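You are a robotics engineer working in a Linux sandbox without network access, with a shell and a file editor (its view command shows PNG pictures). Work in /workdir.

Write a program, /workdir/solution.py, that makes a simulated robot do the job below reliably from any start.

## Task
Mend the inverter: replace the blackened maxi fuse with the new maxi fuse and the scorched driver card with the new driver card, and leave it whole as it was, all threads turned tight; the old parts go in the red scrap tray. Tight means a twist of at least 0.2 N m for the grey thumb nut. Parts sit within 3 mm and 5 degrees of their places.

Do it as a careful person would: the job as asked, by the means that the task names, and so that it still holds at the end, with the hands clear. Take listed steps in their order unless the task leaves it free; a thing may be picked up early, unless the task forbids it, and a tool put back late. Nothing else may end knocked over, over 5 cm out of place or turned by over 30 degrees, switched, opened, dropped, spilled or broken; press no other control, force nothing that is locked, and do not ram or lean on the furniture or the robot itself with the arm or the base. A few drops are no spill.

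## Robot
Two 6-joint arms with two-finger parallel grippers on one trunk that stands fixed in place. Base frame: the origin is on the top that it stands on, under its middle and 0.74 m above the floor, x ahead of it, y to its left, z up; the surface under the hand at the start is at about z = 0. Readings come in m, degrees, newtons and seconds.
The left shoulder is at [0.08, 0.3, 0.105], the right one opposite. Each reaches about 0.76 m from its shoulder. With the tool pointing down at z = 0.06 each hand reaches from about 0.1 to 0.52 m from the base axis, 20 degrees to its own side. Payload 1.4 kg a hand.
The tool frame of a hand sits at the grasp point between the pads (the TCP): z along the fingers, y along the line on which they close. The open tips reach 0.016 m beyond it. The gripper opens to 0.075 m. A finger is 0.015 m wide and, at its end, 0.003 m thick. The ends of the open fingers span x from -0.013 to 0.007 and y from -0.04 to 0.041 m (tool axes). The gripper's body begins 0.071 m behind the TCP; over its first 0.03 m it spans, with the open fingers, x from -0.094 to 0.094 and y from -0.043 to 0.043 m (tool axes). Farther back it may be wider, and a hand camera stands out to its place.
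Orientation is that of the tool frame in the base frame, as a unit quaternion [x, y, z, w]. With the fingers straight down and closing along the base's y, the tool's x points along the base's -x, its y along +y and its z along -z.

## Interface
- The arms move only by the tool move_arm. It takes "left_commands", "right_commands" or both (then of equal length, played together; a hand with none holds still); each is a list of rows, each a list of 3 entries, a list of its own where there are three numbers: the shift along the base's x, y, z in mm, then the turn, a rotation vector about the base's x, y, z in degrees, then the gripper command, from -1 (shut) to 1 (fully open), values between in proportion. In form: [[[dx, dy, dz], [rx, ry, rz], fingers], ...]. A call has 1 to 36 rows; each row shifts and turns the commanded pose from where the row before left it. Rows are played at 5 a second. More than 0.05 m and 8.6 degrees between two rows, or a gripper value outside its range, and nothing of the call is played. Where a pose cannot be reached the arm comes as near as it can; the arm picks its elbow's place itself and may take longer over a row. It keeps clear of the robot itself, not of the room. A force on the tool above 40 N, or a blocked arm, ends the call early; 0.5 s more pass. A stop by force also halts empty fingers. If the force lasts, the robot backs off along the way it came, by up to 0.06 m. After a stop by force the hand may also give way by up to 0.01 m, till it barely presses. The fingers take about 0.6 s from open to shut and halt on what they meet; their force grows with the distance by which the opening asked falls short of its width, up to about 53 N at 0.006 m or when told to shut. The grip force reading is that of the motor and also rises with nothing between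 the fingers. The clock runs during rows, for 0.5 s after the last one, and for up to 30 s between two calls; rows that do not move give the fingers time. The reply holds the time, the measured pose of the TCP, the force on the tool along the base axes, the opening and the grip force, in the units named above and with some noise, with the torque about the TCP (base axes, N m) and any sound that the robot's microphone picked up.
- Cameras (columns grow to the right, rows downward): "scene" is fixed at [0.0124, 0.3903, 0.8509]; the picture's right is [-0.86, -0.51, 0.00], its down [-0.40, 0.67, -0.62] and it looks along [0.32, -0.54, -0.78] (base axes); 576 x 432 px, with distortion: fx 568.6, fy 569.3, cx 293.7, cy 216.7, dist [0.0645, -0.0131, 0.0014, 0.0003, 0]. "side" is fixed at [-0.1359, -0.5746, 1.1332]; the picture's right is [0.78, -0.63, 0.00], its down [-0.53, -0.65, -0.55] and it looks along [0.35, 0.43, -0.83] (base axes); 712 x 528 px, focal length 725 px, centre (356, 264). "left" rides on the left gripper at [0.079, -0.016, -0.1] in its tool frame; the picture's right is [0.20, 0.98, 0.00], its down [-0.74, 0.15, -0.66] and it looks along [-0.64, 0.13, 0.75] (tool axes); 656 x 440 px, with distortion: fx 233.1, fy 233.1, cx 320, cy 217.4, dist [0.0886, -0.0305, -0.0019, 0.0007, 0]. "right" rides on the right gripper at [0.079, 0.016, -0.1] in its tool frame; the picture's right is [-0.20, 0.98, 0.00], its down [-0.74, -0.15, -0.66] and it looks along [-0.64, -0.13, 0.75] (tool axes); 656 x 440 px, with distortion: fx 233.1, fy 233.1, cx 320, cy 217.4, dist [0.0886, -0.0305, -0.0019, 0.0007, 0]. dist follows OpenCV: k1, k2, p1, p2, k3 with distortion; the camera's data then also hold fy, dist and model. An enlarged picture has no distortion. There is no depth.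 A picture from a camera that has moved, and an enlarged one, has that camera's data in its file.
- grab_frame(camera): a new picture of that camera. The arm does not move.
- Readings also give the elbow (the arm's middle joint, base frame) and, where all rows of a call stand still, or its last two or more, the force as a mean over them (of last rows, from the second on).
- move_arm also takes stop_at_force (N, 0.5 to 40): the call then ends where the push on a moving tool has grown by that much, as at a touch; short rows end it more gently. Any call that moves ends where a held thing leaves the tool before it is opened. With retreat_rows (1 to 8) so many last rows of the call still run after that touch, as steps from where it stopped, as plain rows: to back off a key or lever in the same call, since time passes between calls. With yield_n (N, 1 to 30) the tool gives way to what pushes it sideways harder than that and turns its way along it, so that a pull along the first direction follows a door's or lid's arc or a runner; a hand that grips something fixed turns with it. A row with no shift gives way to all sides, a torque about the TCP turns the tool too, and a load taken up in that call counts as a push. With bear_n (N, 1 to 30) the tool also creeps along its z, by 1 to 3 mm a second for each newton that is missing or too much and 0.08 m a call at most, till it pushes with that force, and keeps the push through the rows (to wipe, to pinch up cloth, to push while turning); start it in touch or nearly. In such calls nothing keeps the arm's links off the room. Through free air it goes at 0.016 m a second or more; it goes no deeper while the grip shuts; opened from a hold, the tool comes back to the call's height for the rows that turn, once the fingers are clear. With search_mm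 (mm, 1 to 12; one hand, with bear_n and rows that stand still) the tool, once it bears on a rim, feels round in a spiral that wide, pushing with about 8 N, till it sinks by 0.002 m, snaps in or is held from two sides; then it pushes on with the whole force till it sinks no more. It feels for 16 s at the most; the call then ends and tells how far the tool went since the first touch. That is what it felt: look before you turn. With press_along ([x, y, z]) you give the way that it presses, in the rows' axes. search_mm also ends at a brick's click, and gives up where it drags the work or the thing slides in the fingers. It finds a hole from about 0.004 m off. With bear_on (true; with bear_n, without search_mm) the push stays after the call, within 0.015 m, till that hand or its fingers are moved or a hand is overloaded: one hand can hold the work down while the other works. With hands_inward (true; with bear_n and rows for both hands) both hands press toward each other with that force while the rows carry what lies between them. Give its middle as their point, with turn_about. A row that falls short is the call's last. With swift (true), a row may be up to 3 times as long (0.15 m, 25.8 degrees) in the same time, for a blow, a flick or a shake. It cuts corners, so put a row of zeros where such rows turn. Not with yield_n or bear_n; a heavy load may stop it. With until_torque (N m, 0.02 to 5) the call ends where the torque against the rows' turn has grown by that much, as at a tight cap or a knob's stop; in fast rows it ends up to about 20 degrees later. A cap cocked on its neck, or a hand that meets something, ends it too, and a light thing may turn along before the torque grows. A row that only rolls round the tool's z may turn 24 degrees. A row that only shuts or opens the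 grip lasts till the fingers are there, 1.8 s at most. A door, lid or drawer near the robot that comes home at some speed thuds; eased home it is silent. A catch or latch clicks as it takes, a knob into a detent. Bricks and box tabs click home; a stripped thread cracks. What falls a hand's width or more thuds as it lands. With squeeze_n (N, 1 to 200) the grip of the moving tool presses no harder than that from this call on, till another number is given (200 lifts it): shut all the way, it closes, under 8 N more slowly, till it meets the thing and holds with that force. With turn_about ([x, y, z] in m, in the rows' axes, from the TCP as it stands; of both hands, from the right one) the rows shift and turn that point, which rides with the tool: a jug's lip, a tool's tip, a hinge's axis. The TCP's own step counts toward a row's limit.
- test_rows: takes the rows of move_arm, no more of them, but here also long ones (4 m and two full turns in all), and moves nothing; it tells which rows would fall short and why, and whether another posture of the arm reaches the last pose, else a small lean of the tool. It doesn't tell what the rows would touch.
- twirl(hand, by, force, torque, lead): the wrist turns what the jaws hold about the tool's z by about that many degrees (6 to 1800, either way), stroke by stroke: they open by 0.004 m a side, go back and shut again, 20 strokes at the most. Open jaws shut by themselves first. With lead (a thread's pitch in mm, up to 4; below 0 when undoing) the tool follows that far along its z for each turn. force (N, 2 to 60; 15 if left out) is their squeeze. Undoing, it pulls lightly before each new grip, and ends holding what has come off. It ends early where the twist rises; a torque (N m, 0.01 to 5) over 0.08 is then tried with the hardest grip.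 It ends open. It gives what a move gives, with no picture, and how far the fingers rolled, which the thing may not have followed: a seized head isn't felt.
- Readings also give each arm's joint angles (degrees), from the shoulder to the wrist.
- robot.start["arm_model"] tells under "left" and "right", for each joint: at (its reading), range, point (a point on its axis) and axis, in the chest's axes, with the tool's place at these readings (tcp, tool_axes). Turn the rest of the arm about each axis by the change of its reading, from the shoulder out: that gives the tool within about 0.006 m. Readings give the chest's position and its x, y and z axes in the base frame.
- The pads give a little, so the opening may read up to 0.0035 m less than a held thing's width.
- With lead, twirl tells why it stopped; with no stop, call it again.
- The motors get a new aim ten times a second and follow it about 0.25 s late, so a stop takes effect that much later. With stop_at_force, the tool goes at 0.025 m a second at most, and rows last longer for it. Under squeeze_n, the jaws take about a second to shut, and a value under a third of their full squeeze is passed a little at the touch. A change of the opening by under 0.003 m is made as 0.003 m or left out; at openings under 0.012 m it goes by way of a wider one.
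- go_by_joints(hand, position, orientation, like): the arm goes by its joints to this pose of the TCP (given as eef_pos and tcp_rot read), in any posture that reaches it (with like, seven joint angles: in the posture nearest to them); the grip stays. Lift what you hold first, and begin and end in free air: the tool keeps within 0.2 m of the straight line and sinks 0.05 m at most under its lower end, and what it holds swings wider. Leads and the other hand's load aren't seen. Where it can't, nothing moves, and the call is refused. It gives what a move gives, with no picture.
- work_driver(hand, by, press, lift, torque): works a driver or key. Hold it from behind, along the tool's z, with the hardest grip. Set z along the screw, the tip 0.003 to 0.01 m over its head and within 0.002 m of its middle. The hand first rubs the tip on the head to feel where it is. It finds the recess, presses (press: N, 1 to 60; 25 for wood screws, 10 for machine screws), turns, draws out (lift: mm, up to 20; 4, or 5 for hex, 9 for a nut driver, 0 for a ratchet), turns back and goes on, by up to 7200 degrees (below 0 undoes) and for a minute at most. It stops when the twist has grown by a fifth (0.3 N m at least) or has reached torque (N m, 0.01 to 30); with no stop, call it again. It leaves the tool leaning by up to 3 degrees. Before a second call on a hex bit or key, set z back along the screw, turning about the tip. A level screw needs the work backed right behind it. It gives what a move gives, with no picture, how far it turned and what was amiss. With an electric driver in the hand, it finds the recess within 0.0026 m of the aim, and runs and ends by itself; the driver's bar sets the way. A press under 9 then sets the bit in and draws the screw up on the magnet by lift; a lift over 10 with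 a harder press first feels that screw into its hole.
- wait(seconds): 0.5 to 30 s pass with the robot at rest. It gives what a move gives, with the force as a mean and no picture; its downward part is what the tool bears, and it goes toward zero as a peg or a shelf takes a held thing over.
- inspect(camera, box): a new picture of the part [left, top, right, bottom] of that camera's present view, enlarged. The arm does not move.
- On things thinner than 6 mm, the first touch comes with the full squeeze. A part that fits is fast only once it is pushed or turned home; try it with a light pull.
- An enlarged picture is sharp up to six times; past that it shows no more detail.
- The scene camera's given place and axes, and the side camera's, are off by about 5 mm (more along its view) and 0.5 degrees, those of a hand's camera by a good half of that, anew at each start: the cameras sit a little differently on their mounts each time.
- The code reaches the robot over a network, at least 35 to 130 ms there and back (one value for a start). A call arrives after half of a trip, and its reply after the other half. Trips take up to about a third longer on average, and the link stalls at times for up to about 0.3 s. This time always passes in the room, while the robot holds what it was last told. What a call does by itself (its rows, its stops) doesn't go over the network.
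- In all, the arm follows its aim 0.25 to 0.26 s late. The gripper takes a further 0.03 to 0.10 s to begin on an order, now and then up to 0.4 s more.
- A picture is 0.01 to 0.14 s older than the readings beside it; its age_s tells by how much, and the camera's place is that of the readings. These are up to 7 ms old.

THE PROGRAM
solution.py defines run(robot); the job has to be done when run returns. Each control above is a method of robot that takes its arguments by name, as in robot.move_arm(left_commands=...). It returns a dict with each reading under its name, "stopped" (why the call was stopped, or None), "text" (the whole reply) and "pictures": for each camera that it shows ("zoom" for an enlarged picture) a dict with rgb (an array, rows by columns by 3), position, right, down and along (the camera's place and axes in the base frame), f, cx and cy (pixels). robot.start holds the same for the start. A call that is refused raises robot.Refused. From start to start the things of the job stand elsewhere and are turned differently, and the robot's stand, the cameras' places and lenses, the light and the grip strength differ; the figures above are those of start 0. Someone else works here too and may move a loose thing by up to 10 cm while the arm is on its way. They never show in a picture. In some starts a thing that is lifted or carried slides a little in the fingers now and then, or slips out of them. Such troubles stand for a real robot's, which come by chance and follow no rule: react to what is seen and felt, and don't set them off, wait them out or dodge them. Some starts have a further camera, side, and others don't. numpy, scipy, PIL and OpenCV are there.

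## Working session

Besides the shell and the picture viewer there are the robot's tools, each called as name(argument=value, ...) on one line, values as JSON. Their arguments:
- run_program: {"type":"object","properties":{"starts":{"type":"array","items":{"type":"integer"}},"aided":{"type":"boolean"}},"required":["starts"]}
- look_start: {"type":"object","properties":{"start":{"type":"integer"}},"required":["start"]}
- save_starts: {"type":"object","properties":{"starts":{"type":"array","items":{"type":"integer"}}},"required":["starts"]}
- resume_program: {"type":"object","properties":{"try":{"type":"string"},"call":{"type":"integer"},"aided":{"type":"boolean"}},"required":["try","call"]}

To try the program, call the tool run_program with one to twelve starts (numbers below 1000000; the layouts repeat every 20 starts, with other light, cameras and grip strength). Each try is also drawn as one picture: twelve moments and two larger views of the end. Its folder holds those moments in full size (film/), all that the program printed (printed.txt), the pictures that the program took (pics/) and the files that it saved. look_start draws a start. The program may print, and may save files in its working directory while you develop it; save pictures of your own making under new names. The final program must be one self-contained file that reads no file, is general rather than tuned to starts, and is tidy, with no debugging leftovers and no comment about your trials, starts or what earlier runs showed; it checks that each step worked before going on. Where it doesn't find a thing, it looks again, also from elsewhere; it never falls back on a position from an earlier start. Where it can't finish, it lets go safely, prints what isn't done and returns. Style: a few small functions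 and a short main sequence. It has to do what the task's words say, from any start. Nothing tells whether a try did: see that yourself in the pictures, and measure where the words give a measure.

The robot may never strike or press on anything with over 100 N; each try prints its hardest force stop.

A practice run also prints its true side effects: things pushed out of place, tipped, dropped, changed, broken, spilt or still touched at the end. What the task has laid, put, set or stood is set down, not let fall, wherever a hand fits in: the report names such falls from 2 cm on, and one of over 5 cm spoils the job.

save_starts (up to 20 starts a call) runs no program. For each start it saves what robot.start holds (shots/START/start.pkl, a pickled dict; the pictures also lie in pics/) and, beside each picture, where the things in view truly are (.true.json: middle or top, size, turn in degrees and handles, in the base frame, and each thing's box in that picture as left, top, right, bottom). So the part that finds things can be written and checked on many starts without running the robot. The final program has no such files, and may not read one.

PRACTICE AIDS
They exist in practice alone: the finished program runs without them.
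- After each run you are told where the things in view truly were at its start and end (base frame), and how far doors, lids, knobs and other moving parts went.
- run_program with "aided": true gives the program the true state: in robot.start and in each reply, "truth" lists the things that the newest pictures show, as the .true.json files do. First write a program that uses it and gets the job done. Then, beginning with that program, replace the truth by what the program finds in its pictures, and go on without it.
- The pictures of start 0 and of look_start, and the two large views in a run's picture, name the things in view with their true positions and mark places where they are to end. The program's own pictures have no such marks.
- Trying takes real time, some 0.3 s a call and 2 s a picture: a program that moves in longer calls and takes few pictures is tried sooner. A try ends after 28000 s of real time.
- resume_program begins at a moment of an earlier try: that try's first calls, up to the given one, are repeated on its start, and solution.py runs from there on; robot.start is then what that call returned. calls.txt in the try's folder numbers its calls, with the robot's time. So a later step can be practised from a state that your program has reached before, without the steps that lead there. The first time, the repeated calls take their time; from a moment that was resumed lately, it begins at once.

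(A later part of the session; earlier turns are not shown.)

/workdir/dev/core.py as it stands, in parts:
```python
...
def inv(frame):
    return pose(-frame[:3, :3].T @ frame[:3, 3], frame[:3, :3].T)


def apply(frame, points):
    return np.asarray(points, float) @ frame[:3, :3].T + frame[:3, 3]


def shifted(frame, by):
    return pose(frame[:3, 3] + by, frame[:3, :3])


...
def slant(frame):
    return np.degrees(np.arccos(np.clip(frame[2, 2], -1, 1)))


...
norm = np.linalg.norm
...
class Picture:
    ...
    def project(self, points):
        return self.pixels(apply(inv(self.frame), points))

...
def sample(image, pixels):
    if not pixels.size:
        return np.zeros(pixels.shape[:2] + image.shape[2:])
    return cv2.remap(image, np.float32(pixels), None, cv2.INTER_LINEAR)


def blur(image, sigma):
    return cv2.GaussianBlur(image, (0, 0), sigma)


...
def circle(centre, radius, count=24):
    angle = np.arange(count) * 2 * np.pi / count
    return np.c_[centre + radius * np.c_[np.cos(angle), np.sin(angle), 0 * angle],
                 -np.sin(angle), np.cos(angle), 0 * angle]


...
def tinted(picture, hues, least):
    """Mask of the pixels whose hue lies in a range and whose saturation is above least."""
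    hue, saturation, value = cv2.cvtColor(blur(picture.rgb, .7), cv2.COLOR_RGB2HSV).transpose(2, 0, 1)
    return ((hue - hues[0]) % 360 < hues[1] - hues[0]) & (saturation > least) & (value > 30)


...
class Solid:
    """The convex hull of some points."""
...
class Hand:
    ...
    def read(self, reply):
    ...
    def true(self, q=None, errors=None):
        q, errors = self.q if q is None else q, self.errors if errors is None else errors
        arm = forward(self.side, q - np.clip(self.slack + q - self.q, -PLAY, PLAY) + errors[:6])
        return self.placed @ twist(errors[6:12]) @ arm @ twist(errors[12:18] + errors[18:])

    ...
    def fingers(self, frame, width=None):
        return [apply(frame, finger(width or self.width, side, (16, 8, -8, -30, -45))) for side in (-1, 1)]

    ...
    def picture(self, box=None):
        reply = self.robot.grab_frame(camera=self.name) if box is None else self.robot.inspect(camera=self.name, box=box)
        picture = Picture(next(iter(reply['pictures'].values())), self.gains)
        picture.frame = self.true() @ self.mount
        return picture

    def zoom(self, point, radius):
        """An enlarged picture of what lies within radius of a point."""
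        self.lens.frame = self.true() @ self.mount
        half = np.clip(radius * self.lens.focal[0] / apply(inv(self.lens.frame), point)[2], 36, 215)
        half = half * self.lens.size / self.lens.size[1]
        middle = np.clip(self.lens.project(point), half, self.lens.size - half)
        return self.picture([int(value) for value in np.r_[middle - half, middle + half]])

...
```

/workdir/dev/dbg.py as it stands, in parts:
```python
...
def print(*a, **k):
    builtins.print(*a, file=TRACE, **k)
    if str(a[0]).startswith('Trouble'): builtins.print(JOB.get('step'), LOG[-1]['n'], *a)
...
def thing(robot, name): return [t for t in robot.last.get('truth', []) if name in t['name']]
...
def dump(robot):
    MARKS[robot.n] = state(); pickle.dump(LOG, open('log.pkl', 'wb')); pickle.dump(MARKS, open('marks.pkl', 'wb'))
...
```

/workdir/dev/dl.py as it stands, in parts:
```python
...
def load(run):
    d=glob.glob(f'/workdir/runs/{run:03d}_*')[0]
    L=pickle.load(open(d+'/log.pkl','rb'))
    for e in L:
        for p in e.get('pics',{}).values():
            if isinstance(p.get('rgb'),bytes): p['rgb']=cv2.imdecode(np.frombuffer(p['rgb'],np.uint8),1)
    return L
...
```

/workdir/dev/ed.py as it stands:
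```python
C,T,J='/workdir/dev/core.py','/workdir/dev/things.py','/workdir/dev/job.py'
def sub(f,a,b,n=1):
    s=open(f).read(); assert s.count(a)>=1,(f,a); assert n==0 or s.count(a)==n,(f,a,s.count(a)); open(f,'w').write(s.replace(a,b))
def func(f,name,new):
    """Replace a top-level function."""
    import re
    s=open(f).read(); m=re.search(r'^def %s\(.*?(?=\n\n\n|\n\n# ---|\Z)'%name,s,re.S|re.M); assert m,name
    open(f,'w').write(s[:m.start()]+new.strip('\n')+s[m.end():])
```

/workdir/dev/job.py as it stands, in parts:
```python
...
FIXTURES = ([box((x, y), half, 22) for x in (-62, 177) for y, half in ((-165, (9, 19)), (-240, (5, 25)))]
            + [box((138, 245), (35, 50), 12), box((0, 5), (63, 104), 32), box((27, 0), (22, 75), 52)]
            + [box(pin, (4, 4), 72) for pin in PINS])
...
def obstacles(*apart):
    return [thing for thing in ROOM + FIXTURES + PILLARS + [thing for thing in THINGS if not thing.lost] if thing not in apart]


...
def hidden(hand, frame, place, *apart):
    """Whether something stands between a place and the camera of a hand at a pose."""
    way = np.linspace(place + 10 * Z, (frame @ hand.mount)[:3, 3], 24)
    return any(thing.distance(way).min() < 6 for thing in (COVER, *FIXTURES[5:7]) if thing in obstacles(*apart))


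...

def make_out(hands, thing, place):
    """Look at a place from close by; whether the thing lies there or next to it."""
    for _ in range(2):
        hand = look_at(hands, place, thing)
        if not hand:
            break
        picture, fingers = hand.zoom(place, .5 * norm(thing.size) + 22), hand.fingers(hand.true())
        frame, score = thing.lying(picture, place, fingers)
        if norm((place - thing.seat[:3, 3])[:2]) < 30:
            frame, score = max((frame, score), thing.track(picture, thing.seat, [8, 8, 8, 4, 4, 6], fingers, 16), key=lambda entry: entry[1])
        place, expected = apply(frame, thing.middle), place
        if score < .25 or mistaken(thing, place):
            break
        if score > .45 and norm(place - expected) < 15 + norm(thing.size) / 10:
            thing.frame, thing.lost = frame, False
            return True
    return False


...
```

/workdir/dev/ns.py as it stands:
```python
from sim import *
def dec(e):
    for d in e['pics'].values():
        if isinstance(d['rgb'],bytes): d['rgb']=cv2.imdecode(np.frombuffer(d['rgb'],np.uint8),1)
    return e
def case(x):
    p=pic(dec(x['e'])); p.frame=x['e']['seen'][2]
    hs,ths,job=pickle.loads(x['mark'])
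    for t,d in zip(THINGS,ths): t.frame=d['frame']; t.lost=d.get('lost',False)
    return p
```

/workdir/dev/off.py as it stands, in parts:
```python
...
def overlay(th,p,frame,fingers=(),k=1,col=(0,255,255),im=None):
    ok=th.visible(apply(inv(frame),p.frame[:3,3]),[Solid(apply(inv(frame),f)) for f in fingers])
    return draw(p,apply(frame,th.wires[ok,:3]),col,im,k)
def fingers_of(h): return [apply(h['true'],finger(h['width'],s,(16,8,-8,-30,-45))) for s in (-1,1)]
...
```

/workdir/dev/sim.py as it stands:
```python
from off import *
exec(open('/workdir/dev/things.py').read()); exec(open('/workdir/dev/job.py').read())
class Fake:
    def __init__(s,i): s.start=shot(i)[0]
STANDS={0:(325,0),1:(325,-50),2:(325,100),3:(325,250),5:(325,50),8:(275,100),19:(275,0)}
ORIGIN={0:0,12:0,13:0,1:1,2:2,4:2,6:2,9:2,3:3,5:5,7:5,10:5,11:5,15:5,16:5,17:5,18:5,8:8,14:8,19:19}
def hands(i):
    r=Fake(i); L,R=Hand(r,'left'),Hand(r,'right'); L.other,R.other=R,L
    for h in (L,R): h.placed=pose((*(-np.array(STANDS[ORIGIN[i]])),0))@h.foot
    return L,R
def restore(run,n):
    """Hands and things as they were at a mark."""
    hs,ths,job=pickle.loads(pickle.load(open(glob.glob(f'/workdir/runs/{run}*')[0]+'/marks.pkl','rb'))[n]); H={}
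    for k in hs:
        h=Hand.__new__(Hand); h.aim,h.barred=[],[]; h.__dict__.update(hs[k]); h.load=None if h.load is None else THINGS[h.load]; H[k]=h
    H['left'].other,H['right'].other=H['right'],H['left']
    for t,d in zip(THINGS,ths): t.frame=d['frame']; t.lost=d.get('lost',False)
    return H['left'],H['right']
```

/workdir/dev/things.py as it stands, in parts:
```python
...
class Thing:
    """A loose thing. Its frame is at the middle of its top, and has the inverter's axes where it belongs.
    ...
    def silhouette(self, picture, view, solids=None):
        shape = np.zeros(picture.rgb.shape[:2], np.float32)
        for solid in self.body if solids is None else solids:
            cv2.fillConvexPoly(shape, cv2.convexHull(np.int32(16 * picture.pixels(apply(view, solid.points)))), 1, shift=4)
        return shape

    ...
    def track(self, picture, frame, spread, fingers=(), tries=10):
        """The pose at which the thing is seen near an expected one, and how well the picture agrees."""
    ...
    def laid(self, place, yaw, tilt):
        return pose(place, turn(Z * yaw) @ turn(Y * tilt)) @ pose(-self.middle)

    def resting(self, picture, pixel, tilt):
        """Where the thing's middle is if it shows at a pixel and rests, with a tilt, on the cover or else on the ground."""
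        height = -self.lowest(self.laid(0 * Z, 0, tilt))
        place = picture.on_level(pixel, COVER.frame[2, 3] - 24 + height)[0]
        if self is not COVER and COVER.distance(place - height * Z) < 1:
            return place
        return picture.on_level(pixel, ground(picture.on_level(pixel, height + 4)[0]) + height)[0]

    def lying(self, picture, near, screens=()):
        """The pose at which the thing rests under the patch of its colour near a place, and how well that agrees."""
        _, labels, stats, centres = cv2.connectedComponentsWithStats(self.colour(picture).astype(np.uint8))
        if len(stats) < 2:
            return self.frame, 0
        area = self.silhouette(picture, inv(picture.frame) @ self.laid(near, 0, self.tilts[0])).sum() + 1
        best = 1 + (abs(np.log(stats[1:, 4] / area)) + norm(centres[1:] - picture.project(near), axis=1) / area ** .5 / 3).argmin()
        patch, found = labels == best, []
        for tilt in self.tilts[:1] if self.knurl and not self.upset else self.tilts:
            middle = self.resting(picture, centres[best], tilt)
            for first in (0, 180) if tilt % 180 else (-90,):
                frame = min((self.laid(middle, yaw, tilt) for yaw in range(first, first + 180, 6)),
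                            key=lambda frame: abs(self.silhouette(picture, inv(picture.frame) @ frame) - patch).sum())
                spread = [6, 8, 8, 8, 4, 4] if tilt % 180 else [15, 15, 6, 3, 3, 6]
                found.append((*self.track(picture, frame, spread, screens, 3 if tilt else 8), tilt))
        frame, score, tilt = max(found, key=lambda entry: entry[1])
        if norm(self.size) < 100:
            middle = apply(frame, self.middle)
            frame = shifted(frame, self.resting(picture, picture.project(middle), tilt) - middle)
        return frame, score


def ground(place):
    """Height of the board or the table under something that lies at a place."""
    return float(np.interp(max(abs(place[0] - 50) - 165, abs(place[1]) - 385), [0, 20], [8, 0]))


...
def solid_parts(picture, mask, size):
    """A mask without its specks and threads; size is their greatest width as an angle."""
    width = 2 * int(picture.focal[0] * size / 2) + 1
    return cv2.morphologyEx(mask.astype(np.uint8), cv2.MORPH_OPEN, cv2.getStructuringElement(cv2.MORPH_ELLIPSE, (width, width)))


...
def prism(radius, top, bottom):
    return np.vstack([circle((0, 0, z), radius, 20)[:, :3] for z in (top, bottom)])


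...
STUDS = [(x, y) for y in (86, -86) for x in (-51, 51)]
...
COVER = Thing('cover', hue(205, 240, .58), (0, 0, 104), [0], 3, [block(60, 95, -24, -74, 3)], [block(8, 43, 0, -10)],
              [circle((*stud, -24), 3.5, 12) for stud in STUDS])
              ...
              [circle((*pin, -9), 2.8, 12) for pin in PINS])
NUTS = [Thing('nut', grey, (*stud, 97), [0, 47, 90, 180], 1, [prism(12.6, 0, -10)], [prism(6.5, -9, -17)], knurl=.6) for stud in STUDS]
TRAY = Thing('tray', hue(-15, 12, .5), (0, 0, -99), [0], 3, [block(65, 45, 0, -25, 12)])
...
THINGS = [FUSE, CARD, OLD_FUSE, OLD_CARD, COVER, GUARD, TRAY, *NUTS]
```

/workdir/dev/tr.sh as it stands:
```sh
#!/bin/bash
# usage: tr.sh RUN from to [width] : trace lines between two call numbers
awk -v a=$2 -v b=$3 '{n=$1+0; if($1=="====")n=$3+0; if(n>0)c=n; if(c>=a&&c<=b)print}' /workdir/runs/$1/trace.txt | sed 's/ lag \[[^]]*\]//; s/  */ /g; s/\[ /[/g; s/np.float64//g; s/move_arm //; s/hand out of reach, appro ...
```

```bash
cd /workdir && export PYTHONPATH=$PYTHONPATH:/workdir/dev && python3 - <<'EOF'
from ed import *
s=open(T).read()
a=s.index("    def lying(self"); b=s.index("def ground(place)")
s=s[:a]+'''    def grounded(self, picture, frame, tilt):
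        """A pose moved along the line of sight till the thing rests on something."""
        middle = apply(frame, self.middle)
        return shifted(frame, self.resting(picture, picture.project(middle), tilt) - middle)

    def lying(self, picture, near, screens=()):
        """The pose at which the thing rests under the patch of its colour near a place, and how well that agrees."""
        covered = self.silhouette(picture, inv(picture.frame), [Solid(points) for points in screens])
        _, labels, stats, centres = cv2.connectedComponentsWithStats(np.uint8(self.colour(picture) * (covered == 0)))
        if len(stats) < 2:
            return self.frame, 0
        area = self.silhouette(picture, inv(picture.frame) @ self.laid(near, 0, self.tilts[0])).sum() + 1
        best = 1 + (abs(np.log(stats[1:, 4] / area)) + norm(centres[1:] - picture.project(near), axis=1) / area ** .5 / 2).argmin()
        patch, found = labels == best, []
        for tilt in self.tilts:
            middle = self.resting(picture, centres[best], tilt)
            for first in (0, 180) if tilt else (-90,):
                frame = min((self.laid(middle, yaw, tilt) for yaw in range(first, first + 180, 6)),
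                            key=lambda frame: abs(self.silhouette(picture, inv(picture.frame) @ frame) - patch).sum())
                spread = [6, 8, 8, 8, 4, 4] if tilt else [15, 15, 6, 3, 3, 6]
                found.append((*self.track(picture, frame, spread, screens, 3 if tilt else 8), tilt))
        frame, score, tilt = max(found, key=lambda entry: entry[1])
        return self.grounded(picture, frame, tilt) if norm(self.size) < 100 else frame, score


class Nut(Thing):
    """A thumb nut. If it may have been upset, its brass hub tells whether it lies on its head, and its plain top whether it leans."""

    LEAN = 46

    def __init__(self, stud):
        super().__init__('nut', grey_or_brass, (*stud, 97), [0], 1, [prism(12.6, 0, -10)], [prism(7.3, -9, -17)], knurl=.6)

    def lying(self, picture, near, screens=()):
        frame, score = super().lying(picture, near, screens)
        if not self.upset or score < .2:
            return frame, score
        shape = self.silhouette(picture, inv(picture.frame) @ frame)
        on_head = (brass(picture) * shape).sum() > .13 * shape.sum()
        shades = np.log(blur(picture.rgb.sum(2), 1.5) + 30)
        top, found = np.vstack([circle(0 * Z, radius)[:, :3] for radius in (3, 5.5, 9, 10.5)]), []
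        for yaw, tilt in [(0, 180)] if on_head else [(0, 0)] + [(yaw, self.LEAN) for yaw in range(0, 360, 15)]:
            start = self.grounded(picture, self.laid(apply(frame, self.middle), yaw, tilt), tilt)
            lie, score = self.track(picture, start, [3, 3, 3, 2, 2, 1], screens, 0)
            uneven = 0 if on_head else sample(shades, picture.project(apply(lie, top))[None]).std()
            found.append((self.grounded(picture, lie, tilt), score - 2 * uneven - .04 * (tilt == self.LEAN)))
            DEBUG.append((tilt, yaw, score, uneven))
        return max(found, key=lambda entry: entry[1])

DEBUG = []
'''+"\n"+s[b:]
open(T,'w').write(s)
func(T,'grey','''
def brass(picture):
    return solid_parts(picture, tinted(picture, (32, 47), .35), .018)


def grey_or_brass(picture):
    red, green, blue = blur(picture.rgb, 1).transpose(2, 0, 1) + 1
    grey = (red > .82 * blue) & (red < 1.15 * blue) & (red > .85 * green)
    return solid_parts(picture, grey | tinted(picture, (25, 60), .1) & (cv2.dilate(brass(picture), np.ones((9, 9))) > 0), .018)
''')
sub(T,"NUTS = [Thing('nut', grey, (*stud, 97), [0, 47, 90, 180], 1, [prism(12.6, 0, -10)], [prism(6.5, -9, -17)], knurl=.6) for stud in STUDS]","NUTS = [Nut(stud) for stud in STUDS]")
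sub(J,'''def make_out(hands''','''def look_alikes(thing):
    """The blocks of other things that may be taken for a thing."""
    blocks = [(other, solid) for other in THINGS if other.colour is thing.colour and other is not thing for solid in other.body]
    return [apply(other.frame, solid.points) for other, solid in blocks + [(COVER, *COVER.trim)] * (thing in NUTS) if not other.lost]


def make_out(hands''')
sub(J,"picture, fingers = hand.zoom(place, .5 * norm(thing.size) + 22), hand.fingers(hand.true())","picture, fingers = hand.zoom(place, .5 * norm(thing.size) + 22), hand.fingers(hand.true()) + look_alikes(thing)")
sub(J,"for thing in (COVER, *FIXTURES[5:7]) if thing in obstacles(*apart))","for thing in (COVER, *NUTS, *FIXTURES[5:7]) if thing in obstacles(*apart))")
EOF
cat > /tmp/nt.py <<'EOF'
from ns import *
import time
np.set_printoptions(precision=0,suppress=True,linewidth=220)
D=pickle.load(open('/tmp/nutset.pkl','rb')); ims={}; G=sys.modules['sim'].__dict__
mode=sys.argv[1]
for k,x in enumerate(D):
    real=norm((x['c']-x['near'])[:2])<30 and not (norm(abs(x['c'][:2])-(51,86))<3)
    if real!=(mode=='real') or (mode!='real' and k%3): continue
    p=case(x); th=THINGS[x['e']['seen'][0]]; th.upset=True; G['DEBUG'].clear(); t0=time.time(); h=x['e']['hands'][x['e']['kw']['camera']]
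    f,s=th.lying(p,x['near'],fingers_of(h)+look_alikes(th)); m=apply(f,-8.5*Z); c,tilt,_=min(x['all'],key=lambda t:norm(t[0]-m)); dbg=G['DEBUG']
    best=lambda tl:max([d for d in dbg if d[0]==tl],key=lambda d:d[2]-2*d[3],default=(0,0,0,0))
    if mode=='real' or s>.3: print(k,'true',x['tilt'],'found %.0f score %.2f'%(slant(f),s),'err',m-x['c'] if real else m-c,'| up %.2f %.3f lean %.2f %.3f'%(*best(0)[2:],*best(46)[2:]),'%.1fs'%(time.time()-t0))
    im=overlay(th,p,f); cv2.putText(im,f"{k} t{x['tilt']} {s:.2f} f{slant(f):.0f}",(5,30),0,1,(255,255,0),2); ims[k]=im
pickle.dump(ims,open(f'/tmp/ims_{mode}.pkl','wb'))
EOF
python3 /tmp/nt.py real > /tmp/o1 2>&1 & python3 /tmp/nt.py false > /tmp/o2 2>&1; wait; cat /tmp/o1; echo; cat /tmp/o2
```

```text
Traceback (most recent call last):
  File "/tmp/nt.py", line 1, in <module>
    from ns import *
  File "/workdir/dev/ns.py", line 1, in <module>
    from sim import *
  File "/workdir/dev/sim.py", line 1, in <module>
    from off import *
  File "/workdir/dev/off.py", line 2, in <module>
    from core import *
  File "/workdir/dev/core.py", line 7, in <module>
    from scipy.optimize import least_squares
  File "scipy/linalg/_cythonized_array_utils.pyx", line 11, in init scipy.linalg._cythonized_array_utils
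  File "/tmp/nt.py", line 3, in <module>
    np.set_printoptions(precision=0,suppress=True,linewidth=220)
    ^^
NameError: name 'np' is not defined

Traceback (most recent call last):
  File "/tmp/nt.py", line 1, in <module>
    from ns import *
  File "/workdir/dev/ns.py", line 1, in <module>
    from sim import *
  File "/workdir/dev/sim.py", line 1, in <module>
    from off import *
  File "/workdir/dev/off.py", line 2, in <module>
    from core import *
  File "/workdir/dev/core.py", line 7, in <module>
    from scipy.optimize import least_squares
  File "scipy/linalg/_cythonized_array_utils.pyx", line 11, in init scipy.linalg._cythonized_array_utils
  File "/tmp/nt.py", line 3, in <module>
    np.set_printoptions(precision=0,suppress=True,linewidth=220)
    ^^
NameError: name 'np' is not defined
```

```bash
cd /workdir && export PYTHONPATH=$PYTHONPATH:/workdir/dev && mv /tmp/nt.py /tmp/nuttest.py; rm -rf /tmp/__pycache__; python3 /tmp/nuttest.py real > /tmp/o1 2>&1 & python3 /tmp/nuttest.py false > /tmp/o2 2>&1; wait; tail -64 /tmp/o1 | cut -c1-130; echo; tail -30 /tmp/o2 | cut -c1-130
```

```text
0 true 180 found 180 score 0.48 err [1. 0. 0.] | up 0.00 0.000 lean 0.00 0.000 0.7s
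3 true 180 found 1 score 0.08 err [-15.  -2. -71.] | up 0.00 0.000 lean 0.00 0.000 0.5s
9 true 180 found 2 score 0.06 err [-12.   2. -71.] | up 0.00 0.000 lean 0.00 0.000 0.5s
19 true 180 found 0 score 0.02 err [-24. -23.  72.] | up 0.00 0.000 lean 0.00 0.000 0.5s
35 true 0 found 0 score 0.81 err [ 1. -0. -0.] | up 0.96 0.070 lean 0.93 0.078 3.4s
36 true 0 found 0 score 0.86 err [ 1. -0. -0.] | up 0.95 0.045 lean 0.91 0.082 3.5s
37 true 0 found 0 score 0.85 err [ 1. -0. -0.] | up 0.95 0.050 lean 0.95 0.109 3.5s
38 true 46 found 46 score 0.85 err [0. 1. 0.] | up 0.83 0.047 lean 0.95 0.032 3.3s
40 true 180 found 178 score 0.60 err [-0.  2. -1.] | up 0.00 0.000 lean 0.00 0.000 0.6s
84 true 0 found 46 score 0.72 err [-1. -1.  2.] | up 0.75 0.032 lean 0.94 0.093 3.1s
129 true 180 found 180 score 0.68 err [ 1. -2. -1.] | up 0.00 0.000 lean 0.00 0.000 0.7s
130 true 180 found 180 score 0.63 err [ 0. -2. -1.] | up 0.00 0.000 lean 0.00 0.000 0.7s
131 true 180 found 179 score 0.64 err [ 1. -2. -1.] | up 0.00 0.000 lean 0.00 0.000 0.8s
142 true 180 found 179 score 0.69 err [ 1. -1. -1.] | up 0.00 0.000 lean 0.00 0.000 0.8s
143 true 180 found 180 score 0.63 err [ 1. -2. -1.] | up 0.00 0.000 lean 0.00 0.000 0.8s
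144 true 180 found 179 score 0.67 err [ 1. -2. -1.] | up 0.00 0.000 lean 0.00 0.000 0.8s
156 true 180 found 180 score 0.60 err [ 1. -2. -1.] | up 0.00 0.000 lean 0.00 0.000 0.7s
159 true 180 found 179 score 0.69 err [ 1. -2. -1.] | up 0.00 0.000 lean 0.00 0.000 0.7s
160 true 180 found 179 score 0.67 err [ 1. -2. -1.] | up 0.00 0.000 lean 0.00 0.000 0.8s
173 true 180 found 179 score 0.66 err [ 1. -2. -1.] | up 0.00 0.000 lean 0.00 0.000 0.7s
174 true 180 found 178 score 0.62 err [ 1. -2. -1.] | up 0.00 0.000 lean 0.00 0.000 0.8s
176 true 180 found 179 score 0.64 err [ 0. -2. -1.] | up 0.00 0.000 lean 0.00 0.000 0.8s
190 true 180 found 180 score 0.59 err [ 1. -2. -1.] | up 0.00 0.000 lean 0.00 0.000 0.8s
192 true 180 found 180 score 0.64 err [ 0. -1. -1.] | up 0.00 0.000 lean 0.00 0.000 0.8s
200 true 180 found 180 score 0.60 err [1. 1. 0.] | up 0.00 0.000 lean 0.00 0.000 0.8s
214 true 180 found 180 score 0.59 err [-0.  1.  0.] | up 0.00 0.000 lean 0.00 0.000 1.0s
226 true 180 found 179 score 0.59 err [-0.  1.  1.] | up 0.00 0.000 lean 0.00 0.000 1.0s
234 true 180 found 180 score 0.60 err [0. 1. 1.] | up 0.00 0.000 lean 0.00 0.000 0.7s
242 true 180 found 179 score 0.59 err [-0.  1.  1.] | up 0.00 0.000 lean 0.00 0.000 0.7s
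254 true 180 found 178 score 0.62 err [ 0. -1. -1.] | up 0.00 0.000 lean 0.00 0.000 0.7s
262 true 0 found 0 score 0.84 err [ 1.  1. -0.] | up 0.94 0.050 lean 0.92 0.091 4.1s
263 true 180 found 180 score 0.63 err [-0. -1. -1.] | up 0.00 0.000 lean 0.00 0.000 1.1s
264 true 180 found 179 score 0.57 err [ 0. -1. -1.] | up 0.00 0.000 lean 0.00 0.000 0.9s
275 true 180 found 180 score 0.63 err [ 0. -1. -1.] | up 0.00 0.000 lean 0.00 0.000 0.9s
276 true 180 found 179 score 0.59 err [ 0. -1. -1.] | up 0.00 0.000 lean 0.00 0.000 0.8s
290 true 180 found 179 score 0.56 err [ 0. -1. -1.] | up 0.00 0.000 lean 0.00 0.000 0.8s
299 true 180 found 180 score 0.64 err [-0. -1. -1.] | up 0.00 0.000 lean 0.00 0.000 0.8s
304 true 180 found 178 score 0.61 err [ 0. -2. -1.] | up 0.00 0.000 lean 0.00 0.000 0.8s
312 true 180 found 180 score 0.64 err [-0. -1. -1.] | up 0.00 0.000 lean 0.00 0.000 0.8s
317 true 180 found 179 score 0.60 err [ 1. -1. -1.] | up 0.00 0.000 lean 0.00 0.000 0.6s
325 true 0 found 0 score 0.82 err [-0.  1. -0.] | up 0.92 0.052 lean 0.88 0.156 3.3s
326 true 0 found 0 score 0.87 err [ 0. -0. -0.] | up 0.95 0.041 lean 0.88 0.075 4.1s
327 true 0 found 46 score -0.12 err [-30. -14.  74.] | up 0.01 0.190 lean 0.11 0.098 3.7s
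340 true 0 found 46 score -0.12 err [-31. -13.  74.] | up 0.01 0.188 lean 0.10 0.087 3.6s
352 true 0 found 1 score 0.89 err [-0.  1. -0.] | up 0.93 0.016 lean 0.87 0.154 3.8s
353 true 0 found 0 score 0.75 err [-0.  1. -0.] | up 0.78 0.017 lean 0.62 0.053 3.0s
354 true 0 found 46 score -1.79 err [2. 1. 4.] | up 0.95 2.309 lean 0.94 1.344 3.5s
355 true 0 found 2 score 0.69 err [-1.  1.  1.] | up 0.92 0.112 lean 0.89 0.109 3.5s
356 true 45 found 45 score 0.87 err [0. 0. 0.] | up 0.71 0.093 lean 0.96 0.026 3.3s
357 true 45 found 45 score 0.87 err [0. 0. 0.] | up 0.72 0.092 lean 0.96 0.023 3.4s
358 true 45 found 45 score 0.87 err [0. 0. 0.] | up 0.70 0.093 lean 0.96 0.024 3.0s
359 true 45 found 45 score 0.86 err [0. 0. 0.] | up 0.72 0.091 lean 0.95 0.022 2.9s
360 true 45 found 45 score 0.87 err [0. 0. 0.] | up 0.72 0.090 lean 0.96 0.023 3.0s
361 true 0 found 45 score 0.31 err [-3.  0.  3.] | up 0.96 2.901 lean 0.35 0.000 3.0s
362 true 0 found 1 score 0.89 err [-0.  1.  1.] | up 0.95 0.029 lean 0.93 0.099 2.9s
363 true 0 found 46 score 0.36 err [-4. -1.  3.] | up 0.89 2.360 lean 0.40 0.000 3.2s
364 true 0 found 0 score 0.79 err [0. 1. 1.] | up 0.85 0.032 lean 0.84 0.140 3.8s
365 true 0 found 1 score 0.91 err [ 1. -0. -0.] | up 0.95 0.018 lean 0.89 0.074 3.4s
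372 true 0 found 0 score 0.87 err [-0. -0. -0.] | up 0.93 0.029 lean 0.86 0.119 3.4s
379 true 0 found 0 score 0.88 err [-0. -0. -0.] | up 0.94 0.031 lean 0.96 0.160 3.1s
380 true 45 found 46 score 0.77 err [ 0. -0.  0.] | up 0.77 0.064 lean 0.96 0.074 3.5s
381 true 45 found 46 score 0.78 err [0. 0. 0.] | up 0.77 0.061 lean 0.96 0.069 3.8s

39 true 180 found 179 score 0.65 err [ 0.  1. -1.] | up 0.00 0.000 lean 0.00 0.000 0.8s
48 true 0 found 179 score 0.79 err [ 7. -0. -1.] | up 0.00 0.000 lean 0.00 0.000 0.7s
117 true 0 found 45 score 0.45 err [-2. -1.  2.] | up 0.48 0.015 lean 0.55 0.031 3.2s
138 true 180 found 180 score 0.63 err [ 1. -2. -1.] | up 0.00 0.000 lean 0.00 0.000 0.6s
141 true 0 found 180 score 0.60 err [ 0.  1. -1.] | up 0.00 0.000 lean 0.00 0.000 0.9s
168 true 180 found 180 score 0.58 err [ 1. -2. -1.] | up 0.00 0.000 lean 0.00 0.000 0.8s
177 true 180 found 178 score 0.94 err [ 1. -2. -1.] | up 0.00 0.000 lean 0.00 0.000 0.6s
186 true 0 found 179 score 0.66 err [ 8.  0. -1.] | up 0.00 0.000 lean 0.00 0.000 0.6s
201 true 180 found 178 score 0.59 err [0. 0. 0.] | up 0.00 0.000 lean 0.00 0.000 0.7s
243 true 180 found 179 score 0.59 err [0. 1. 1.] | up 0.00 0.000 lean 0.00 0.000 0.7s
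255 true 0 found 0 score 0.97 err [-0.  1.  1.] | up 0.98 0.008 lean 0.96 0.070 4.1s
306 true 180 found 46 score 0.37 err [ 56. -81. -69.] | up 0.29 1.938 lean 0.41 0.000 3.0s
348 true 0 found 1 score 0.48 err [0. 0. 1.] | up 1.00 0.258 lean 0.96 0.257 3.2s
```

```bash
cd /workdir && export PYTHONPATH=$PYTHONPATH:/workdir/dev && dev/tr.sh 034_start8 1395 1475 170 | head -70; python3 - <<'EOF'
import pickle,numpy as np
L=pickle.load(open('/workdir/runs/034_start8/log.pkl','rb')); o=np.array([275,100,0]); last=None
for e in L:
    if 1395<e['n']<1500 and e.get('truth'):
        t=[(np.round(1000*np.array(t['centre'])-o).tolist(),t['tilt']) for t in e['truth'] if 'thumb' in t['name'] and t['centre'][0]>.3 and t['centre'][1]>.15]
        if t!=last: print(e['n'],t)
        last=t
EOF
```

```text
1395 twist 0.63 l p[-53. 84.4 98.9] F [1.5 -2.9 1.6] w 24.7 48.8
1397 jaws 44 l p[-53.2 84.6 98.9] F [0.5 -0.4 0. ] w 43.7 0.1
1398 glide l p[-51.4 83.8 135.7] e[1.8 -0.8 -2.3][-0.4 -0.5 0.1] F [-2.5 2. -2.5] w 43.7 0.1
==== mark 1398 step 15 screw a nut on t=1924
chose gap 20.0 cost 6.5 75 yaw -1 pitch 0 [54.1 88.8 162. ] 
1399 travel l p[52.8 90.6 161.6] e[-1.3 1.8 -0.4][-0.1 -0.2 0.4] F [-6.4 0.8 -4.1] w 74.9 0.1
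1400 fix l 297 [-0.1 -0.1 -0. -0. -0.2 0.3]
1401 seen nut 0.91 [103.9 125.5 24.2 68.8 4.3 -153.1] change [53.5 37.3 -66.1] [68.8 4.3 -153.1]
1401 seen nut 0.09 [61. 103.3 106.4 -1.3 -0.9 0.9] change [10.1 17.2 9.4] [-1.3 -0.9 0.9]
chose gap 20.0 cost 3.9 75 yaw 8 pitch 0 [107.6 126.1 90.9] 
1403 travel l p[107.9 125.7 89.9] e[0.4 -0.5 -1. ][0. 0.1 0.2] F [1.8 0.7 2.9] w 74.9 0.1
1404 fix l 253 [0.5 0.2 0.6 0. -0. -0.2]
1405 seen nut 0.96 [105.7 129.4 24.3 -47.4 28.6 110.1] change [-0.2 0.1 5. ] [-47.4 28.6 110.1]
1407 travel l p[-33.6 284.2 152.4] e[-0.3 -0.8 2.4][0.2 -0.3 0.2] F [4. -0.1 3. ] w 74.9 0.2
chose gap 6.0 cost 6.9 44 yaw -57 pitch 40 [104.6 130.5 27. ] (25.8,)
1409 travel l p[104.7 130.6 57.1] e[0.1 0.1 0.1][0.3 -0. 0. ] F [0.7 1. 4.1] w 43.7 0.0
1410 fix l 97 [-0.7 -0.5 0.8 0.1 0.3 -0. ]
1411 seen nut 0.68 [107.2 126.8 23.5 -49. 28.6 110.3] change [1.5 -2.6 -0.7] [-0.8 -0.9 0.7]
1412 glide l p[106.4 128.4 44.5] e[0.3 0.5 0.2][0.3 0. 0. ] F [0.6 1.6 3.4] w 43.7 0.1
1412 settle True l p[106.4 128.4 44.5] e[0.3 0.5 0.2][0.3 0. 0. ] F [0.6 1.6 3.4] w 43.7 0.1
1413 glide l p[106.1 128.4 26.2] e[-0. 0.4 -0.1][0.2 0. 0.2] F [0.8 -0.1 2.7] w 43.7 0.0
1414 jaws 0 l p[105.7 128.1 25.3] F [0.2 -0.2 3.6] w 24.7 56.9
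1415 glide l p[104.6 128.4 50.7] e[-1.1 0.3 -4.6][0. 0.8 0. ] F [-0.9 -1.7 -4.4] w 24.7 56.9
chose gap 12.0 cost 4.1 46 yaw -18 pitch -15 [118.9 83.4 28.3] 
1416 glide l p[105.9 129.5 76. ] e[1.3 1.1 -4.7][-0. 0. 0.2] F [-0.3 -1.8 -4. ] w 24.7 57.4
DROP 15 1416 nut [109. 125. 71.]
Trouble: the nut has slipped from the fingers.
1422 jaws 14 l p[104. 129.6 77. ] F [0.8 0.5 1. ] w 13.9 0.0
1423 glide l p[105.3 129.6 135. ] e[1.3 -0. -3. ][-0. -0.3 0. ] F [-0.6 -1.2 -3.1] w 13.9 0.0
chose gap 20.0 cost 3.9 75 yaw 8 pitch 0 [107.2 125.1 90. ] 
1425 travel l p[106.8 125.1 90. ] e[-0.4 0. 0. ][0.1 -0.1 0.1] F [1.4 0. 2.3] w 74.9 0.1
1426 fix l 247 [0.3 -0.1 0.3 -0. -0.2 -0.1]
1427 seen nut 0.96 [103.7 131.5 24.3 -47.5 27.9 110.5] change [-1.8 3.2 5.9] [-47.5 27.9 110.5]
1429 travel l p[-32.9 283.9 152.8] e[0.4 -1.1 2.8][0.2 -0. -0.1] F [3.8 -1. 4. ] w 74.9 0.2
chose gap 6.0 cost 6.9 44 yaw -57 pitch 40 [102.6 132.6 27. ] (25.8,)
1431 travel l p[103.8 132.6 57.5] e[1.2 -0.1 0.5][0.2 0.1 -0. ] F [0.3 1.1 3.1] w 43.7 0.1
1432 fix l 102 [-0.4 -0.6 0.5 0.1 0.3 -0.2]
1433 seen nut 0.64 [104.6 129.5 23.7 -49. 28.3 109.9] change [1. -2.1 -0.5] [-1. -0.9 0. ]
1434 glide l p[104.2 130.6 45. ] e[0.6 -0. 0.5][0.2 0.3 0.1] F [0.9 1.4 2.1] w 43.7 0.0
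1434 settle True l p[104.2 130.6 45. ] e[0.6 -0. 0.5][0.2 0.3 0.1] F [0.9 1.4 2.1] w 43.7 0.0
1435 glide l p[103.1 130.8 26.5] e[-0.5 0.2 0. ][0. 0.5 -0. ] F [0.8 -0.7 3.1] w 43.7 0.0
1436 jaws 0 l p[102.7 130.7 25.8] F [0.3 -0.1 4.2] w 24.7 57.3
1437 glide l p[99.3 131.2 51.7] e[-3.4 0.5 -4.1][0.1 0.7 -0.1] F [-0.6 -0.9 -4.3] w 24.7 57.2
chose gap 12.0 cost 4.1 46 yaw -18 pitch -15 [118.9 82.9 28.6] 
1440 travel l p[116.1 82.7 44.7] e[-2.8 -0.2 0.1][-0.2 0.1 0.2] F [-8. 2. -1.8] w 24.7 57.1
1441 fix l 225 [-1.3 0.1 1.1 0. -0.6 0.2]
1442 seen nut 0.60 [116.3 83.6 42.1 11.5 1.5 157. ] change [-0.7 0.1 1.7] [1.5 0.7 -0.4]
1443 settle True l p[118.6 83. 43.5] e[-0.9 0. 0.5][0.9 0.1 -0.2] F [-10. 1.7 -1.9] w 24.7 57.0
1444 glide l p[119.1 83.2 25.6] e[-0.4 0.2 1.7][0. 0.1 0. ] F [1.5 -0.5 3.5] w 24.7 56.6
1445 jaws 43 l p[120.2 82.8 24.4] F [3.2 -1.2 4.5] w 42.7 0.1
1446 glide l p[121.2 82.4 135.8] e[1. -0.4 -2.2][-0. 0. 0.1] F [-1.2 0.4 -2.6] w 42.7 0.1
chose gap 6.0 cost 2.0 44 yaw -18 pitch 0 [117.6 84.2 28.8] (25.8,)
1448 travel l p[116.8 84.4 59.3] e[-0.8 0.2 0.5][0.1 -0.1 0.1] F [-0.3 -1.2 2.9] w 42.7 0.2
1449 fix l 204 [1. -0.3 -0.7 -0. 0.2 -0.1]
1450 seen nut 0.76 [114.8 84. 25.7 10.6 4.3 156.8] change [-3.4 -0.3 -0. ] [-1.1 0.1 -0.4]
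1451 glide l p[113.4 83.8 45.8] e[-0.8 -0.1 -1. ][0.1 0.1 -0. ] F [2. 0.3 1.8] w 42.7 0.1
1452 settle True l p[113.8 83.3 46.1] e[-0.4 -0.6 -0.6][-0.2 -0.1 -0. ] F [0.1 -0.1 -1.8] w 42.7 0.0
1453 glide l p[113.9 84.1 29.5] e[-0.2 0.2 0.7][-0.2 -0.2 -0.1] F [0.4 -1.3 3. ] w 42.7 0.1
1454 jaws 0 l p[114. 84.2 29. ] F [-1.5 -0.3 3.2] w 24.7 56.6
1455 glide l p[112.6 85.5 53.4] e[-1.4 1.3 -5.6][0.3 0.9 0.2] F [-0.6 -0.5 -3.3] w 24.7 56.7
==== mark 1455 start_thread t=2007
1458 travel l p[48.2 86.1 125.3] e[-1.2 -0.4 -1.7][0.1 0.5 0. ] F [5.6 -2. 3.5] w 24.7 57.2
1459 fix l 205 [-0.2 0.2 0.6 -0.1 0.2 0. ]
1460 seen nut 0.16 [50.8 84.6 121.3 -0.4 0.4 -22.1] change [0.7 -1.1 -0.5] [-0.6 -0.2 0. ]
1460 seen nut 0.19 [53.4 84.6 118.9 -2.1 -1.8 -22.9] change [3.5 -1.2 -2.9] [-2.6 -2. -0.8]
1462 fix l 169 [0.5 -0.4 -0.9 0.2 0.4 -0.2]
1463 glide l p[51.3 83.9 115.2] e[0.2 -0.4 0.2][-0. -0.2 0.1] F [0.1 0.2 1.5] w 24.7 56.6
1463 settle True l p[51.3 83.9 115.2] e[0.2 -0.4 0.2][-0. -0.2 0.1] F [0.1 0.2 1.5] w 24.7 56.6
1464 glide l p[51.8 84. 108.8] e[0.6 -0.4 2.8][-0. -0.3 0. ] F [0.1 -0.8 5.2] w 24.7 56.0
1465 push [-0. -0. -4.] l p[51.7 83.8 108.2] F [0.9 -1. 6.7] w 24.7 57.3
1396 [([108.0, 124.0, 19.0], 45)]
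1414 [([108.0, 124.0, 19.0], 44)]
1415 [([107.0, 124.0, 44.0], 44)]
1416 [([108.0, 125.0, 69.0], 44)]
1417 [([106.0, 126.0, 19.0], 45)]
1437 [([101.0, 127.0, 45.0], 44)]
1438 [([104.0, 127.0, 128.0], 44)]
1439 [([116.0, 81.0, 129.0], 6)]
1440 [([115.0, 83.0, 35.0], 11)]
1443 [([116.0, 84.0, 36.0], 11)]
1444 [([117.0, 84.0, 18.0], 11)]
1445 [([115.0, 84.0, 17.0], 0)]
1455 [([114.0, 85.0, 40.0], 1)]
1456 [([116.0, 84.0, 118.0], 1)]
1457 [([53.0, 85.0, 125.0], 14)]
1458 [([52.0, 84.0, 113.0], 14)]
1461 [([51.0, 87.0, 108.0], 15)]
1463 [([52.0, 88.0, 103.0], 15)]
1464 [([52.0, 88.0, 96.0], 15)]
1466 [([51.0, 90.0, 95.0], 14)]
1468 [([53.0, 89.0, 101.0], 14)]
1469 [([56.0, 89.0, 109.0], 13)]
1471 [([51.0, 88.0, 107.0], 15)]
1473 [([52.0, 88.0, 103.0], 15)]
1474 [([52.0, 88.0, 102.0], 15)]
1475 [([52.0, 88.0, 101.0], 15)]
1476 [([52.0, 89.0, 101.0], 15)]
1478 [([52.0, 90.0, 102.0], 15)]
1479 [([52.0, 89.0, 103.0], 15)]
1480 [([52.0, 89.0, 102.0], 15)]
1481 [([52.0, 88.0, 97.0], 15)]
1482 [([52.0, 88.0, 96.0], 15)]
1483 [([51.0, 90.0, 95.0], 14)]
1485 [([52.0, 90.0, 102.0], 14)]
1486 [([54.0, 90.0, 112.0], 13)]
1487 [([54.0, 91.0, 112.0], 13)]
1488 [([52.0, 89.0, 107.0], 15)]
1490 [([54.0, 89.0, 103.0], 15)]
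1491 [([54.0, 89.0, 102.0], 15)]
1493 [([53.0, 89.0, 101.0], 15)]
1494 [([51.0, 88.0, 96.0], 15)]
1496 [([51.0, 90.0, 95.0], 15)]
1497 [([51.0, 89.0, 95.0], 15)]
1498 [([52.0, 89.0, 103.0], 14)]
1499 [([54.0, 90.0, 112.0], 13)]
```

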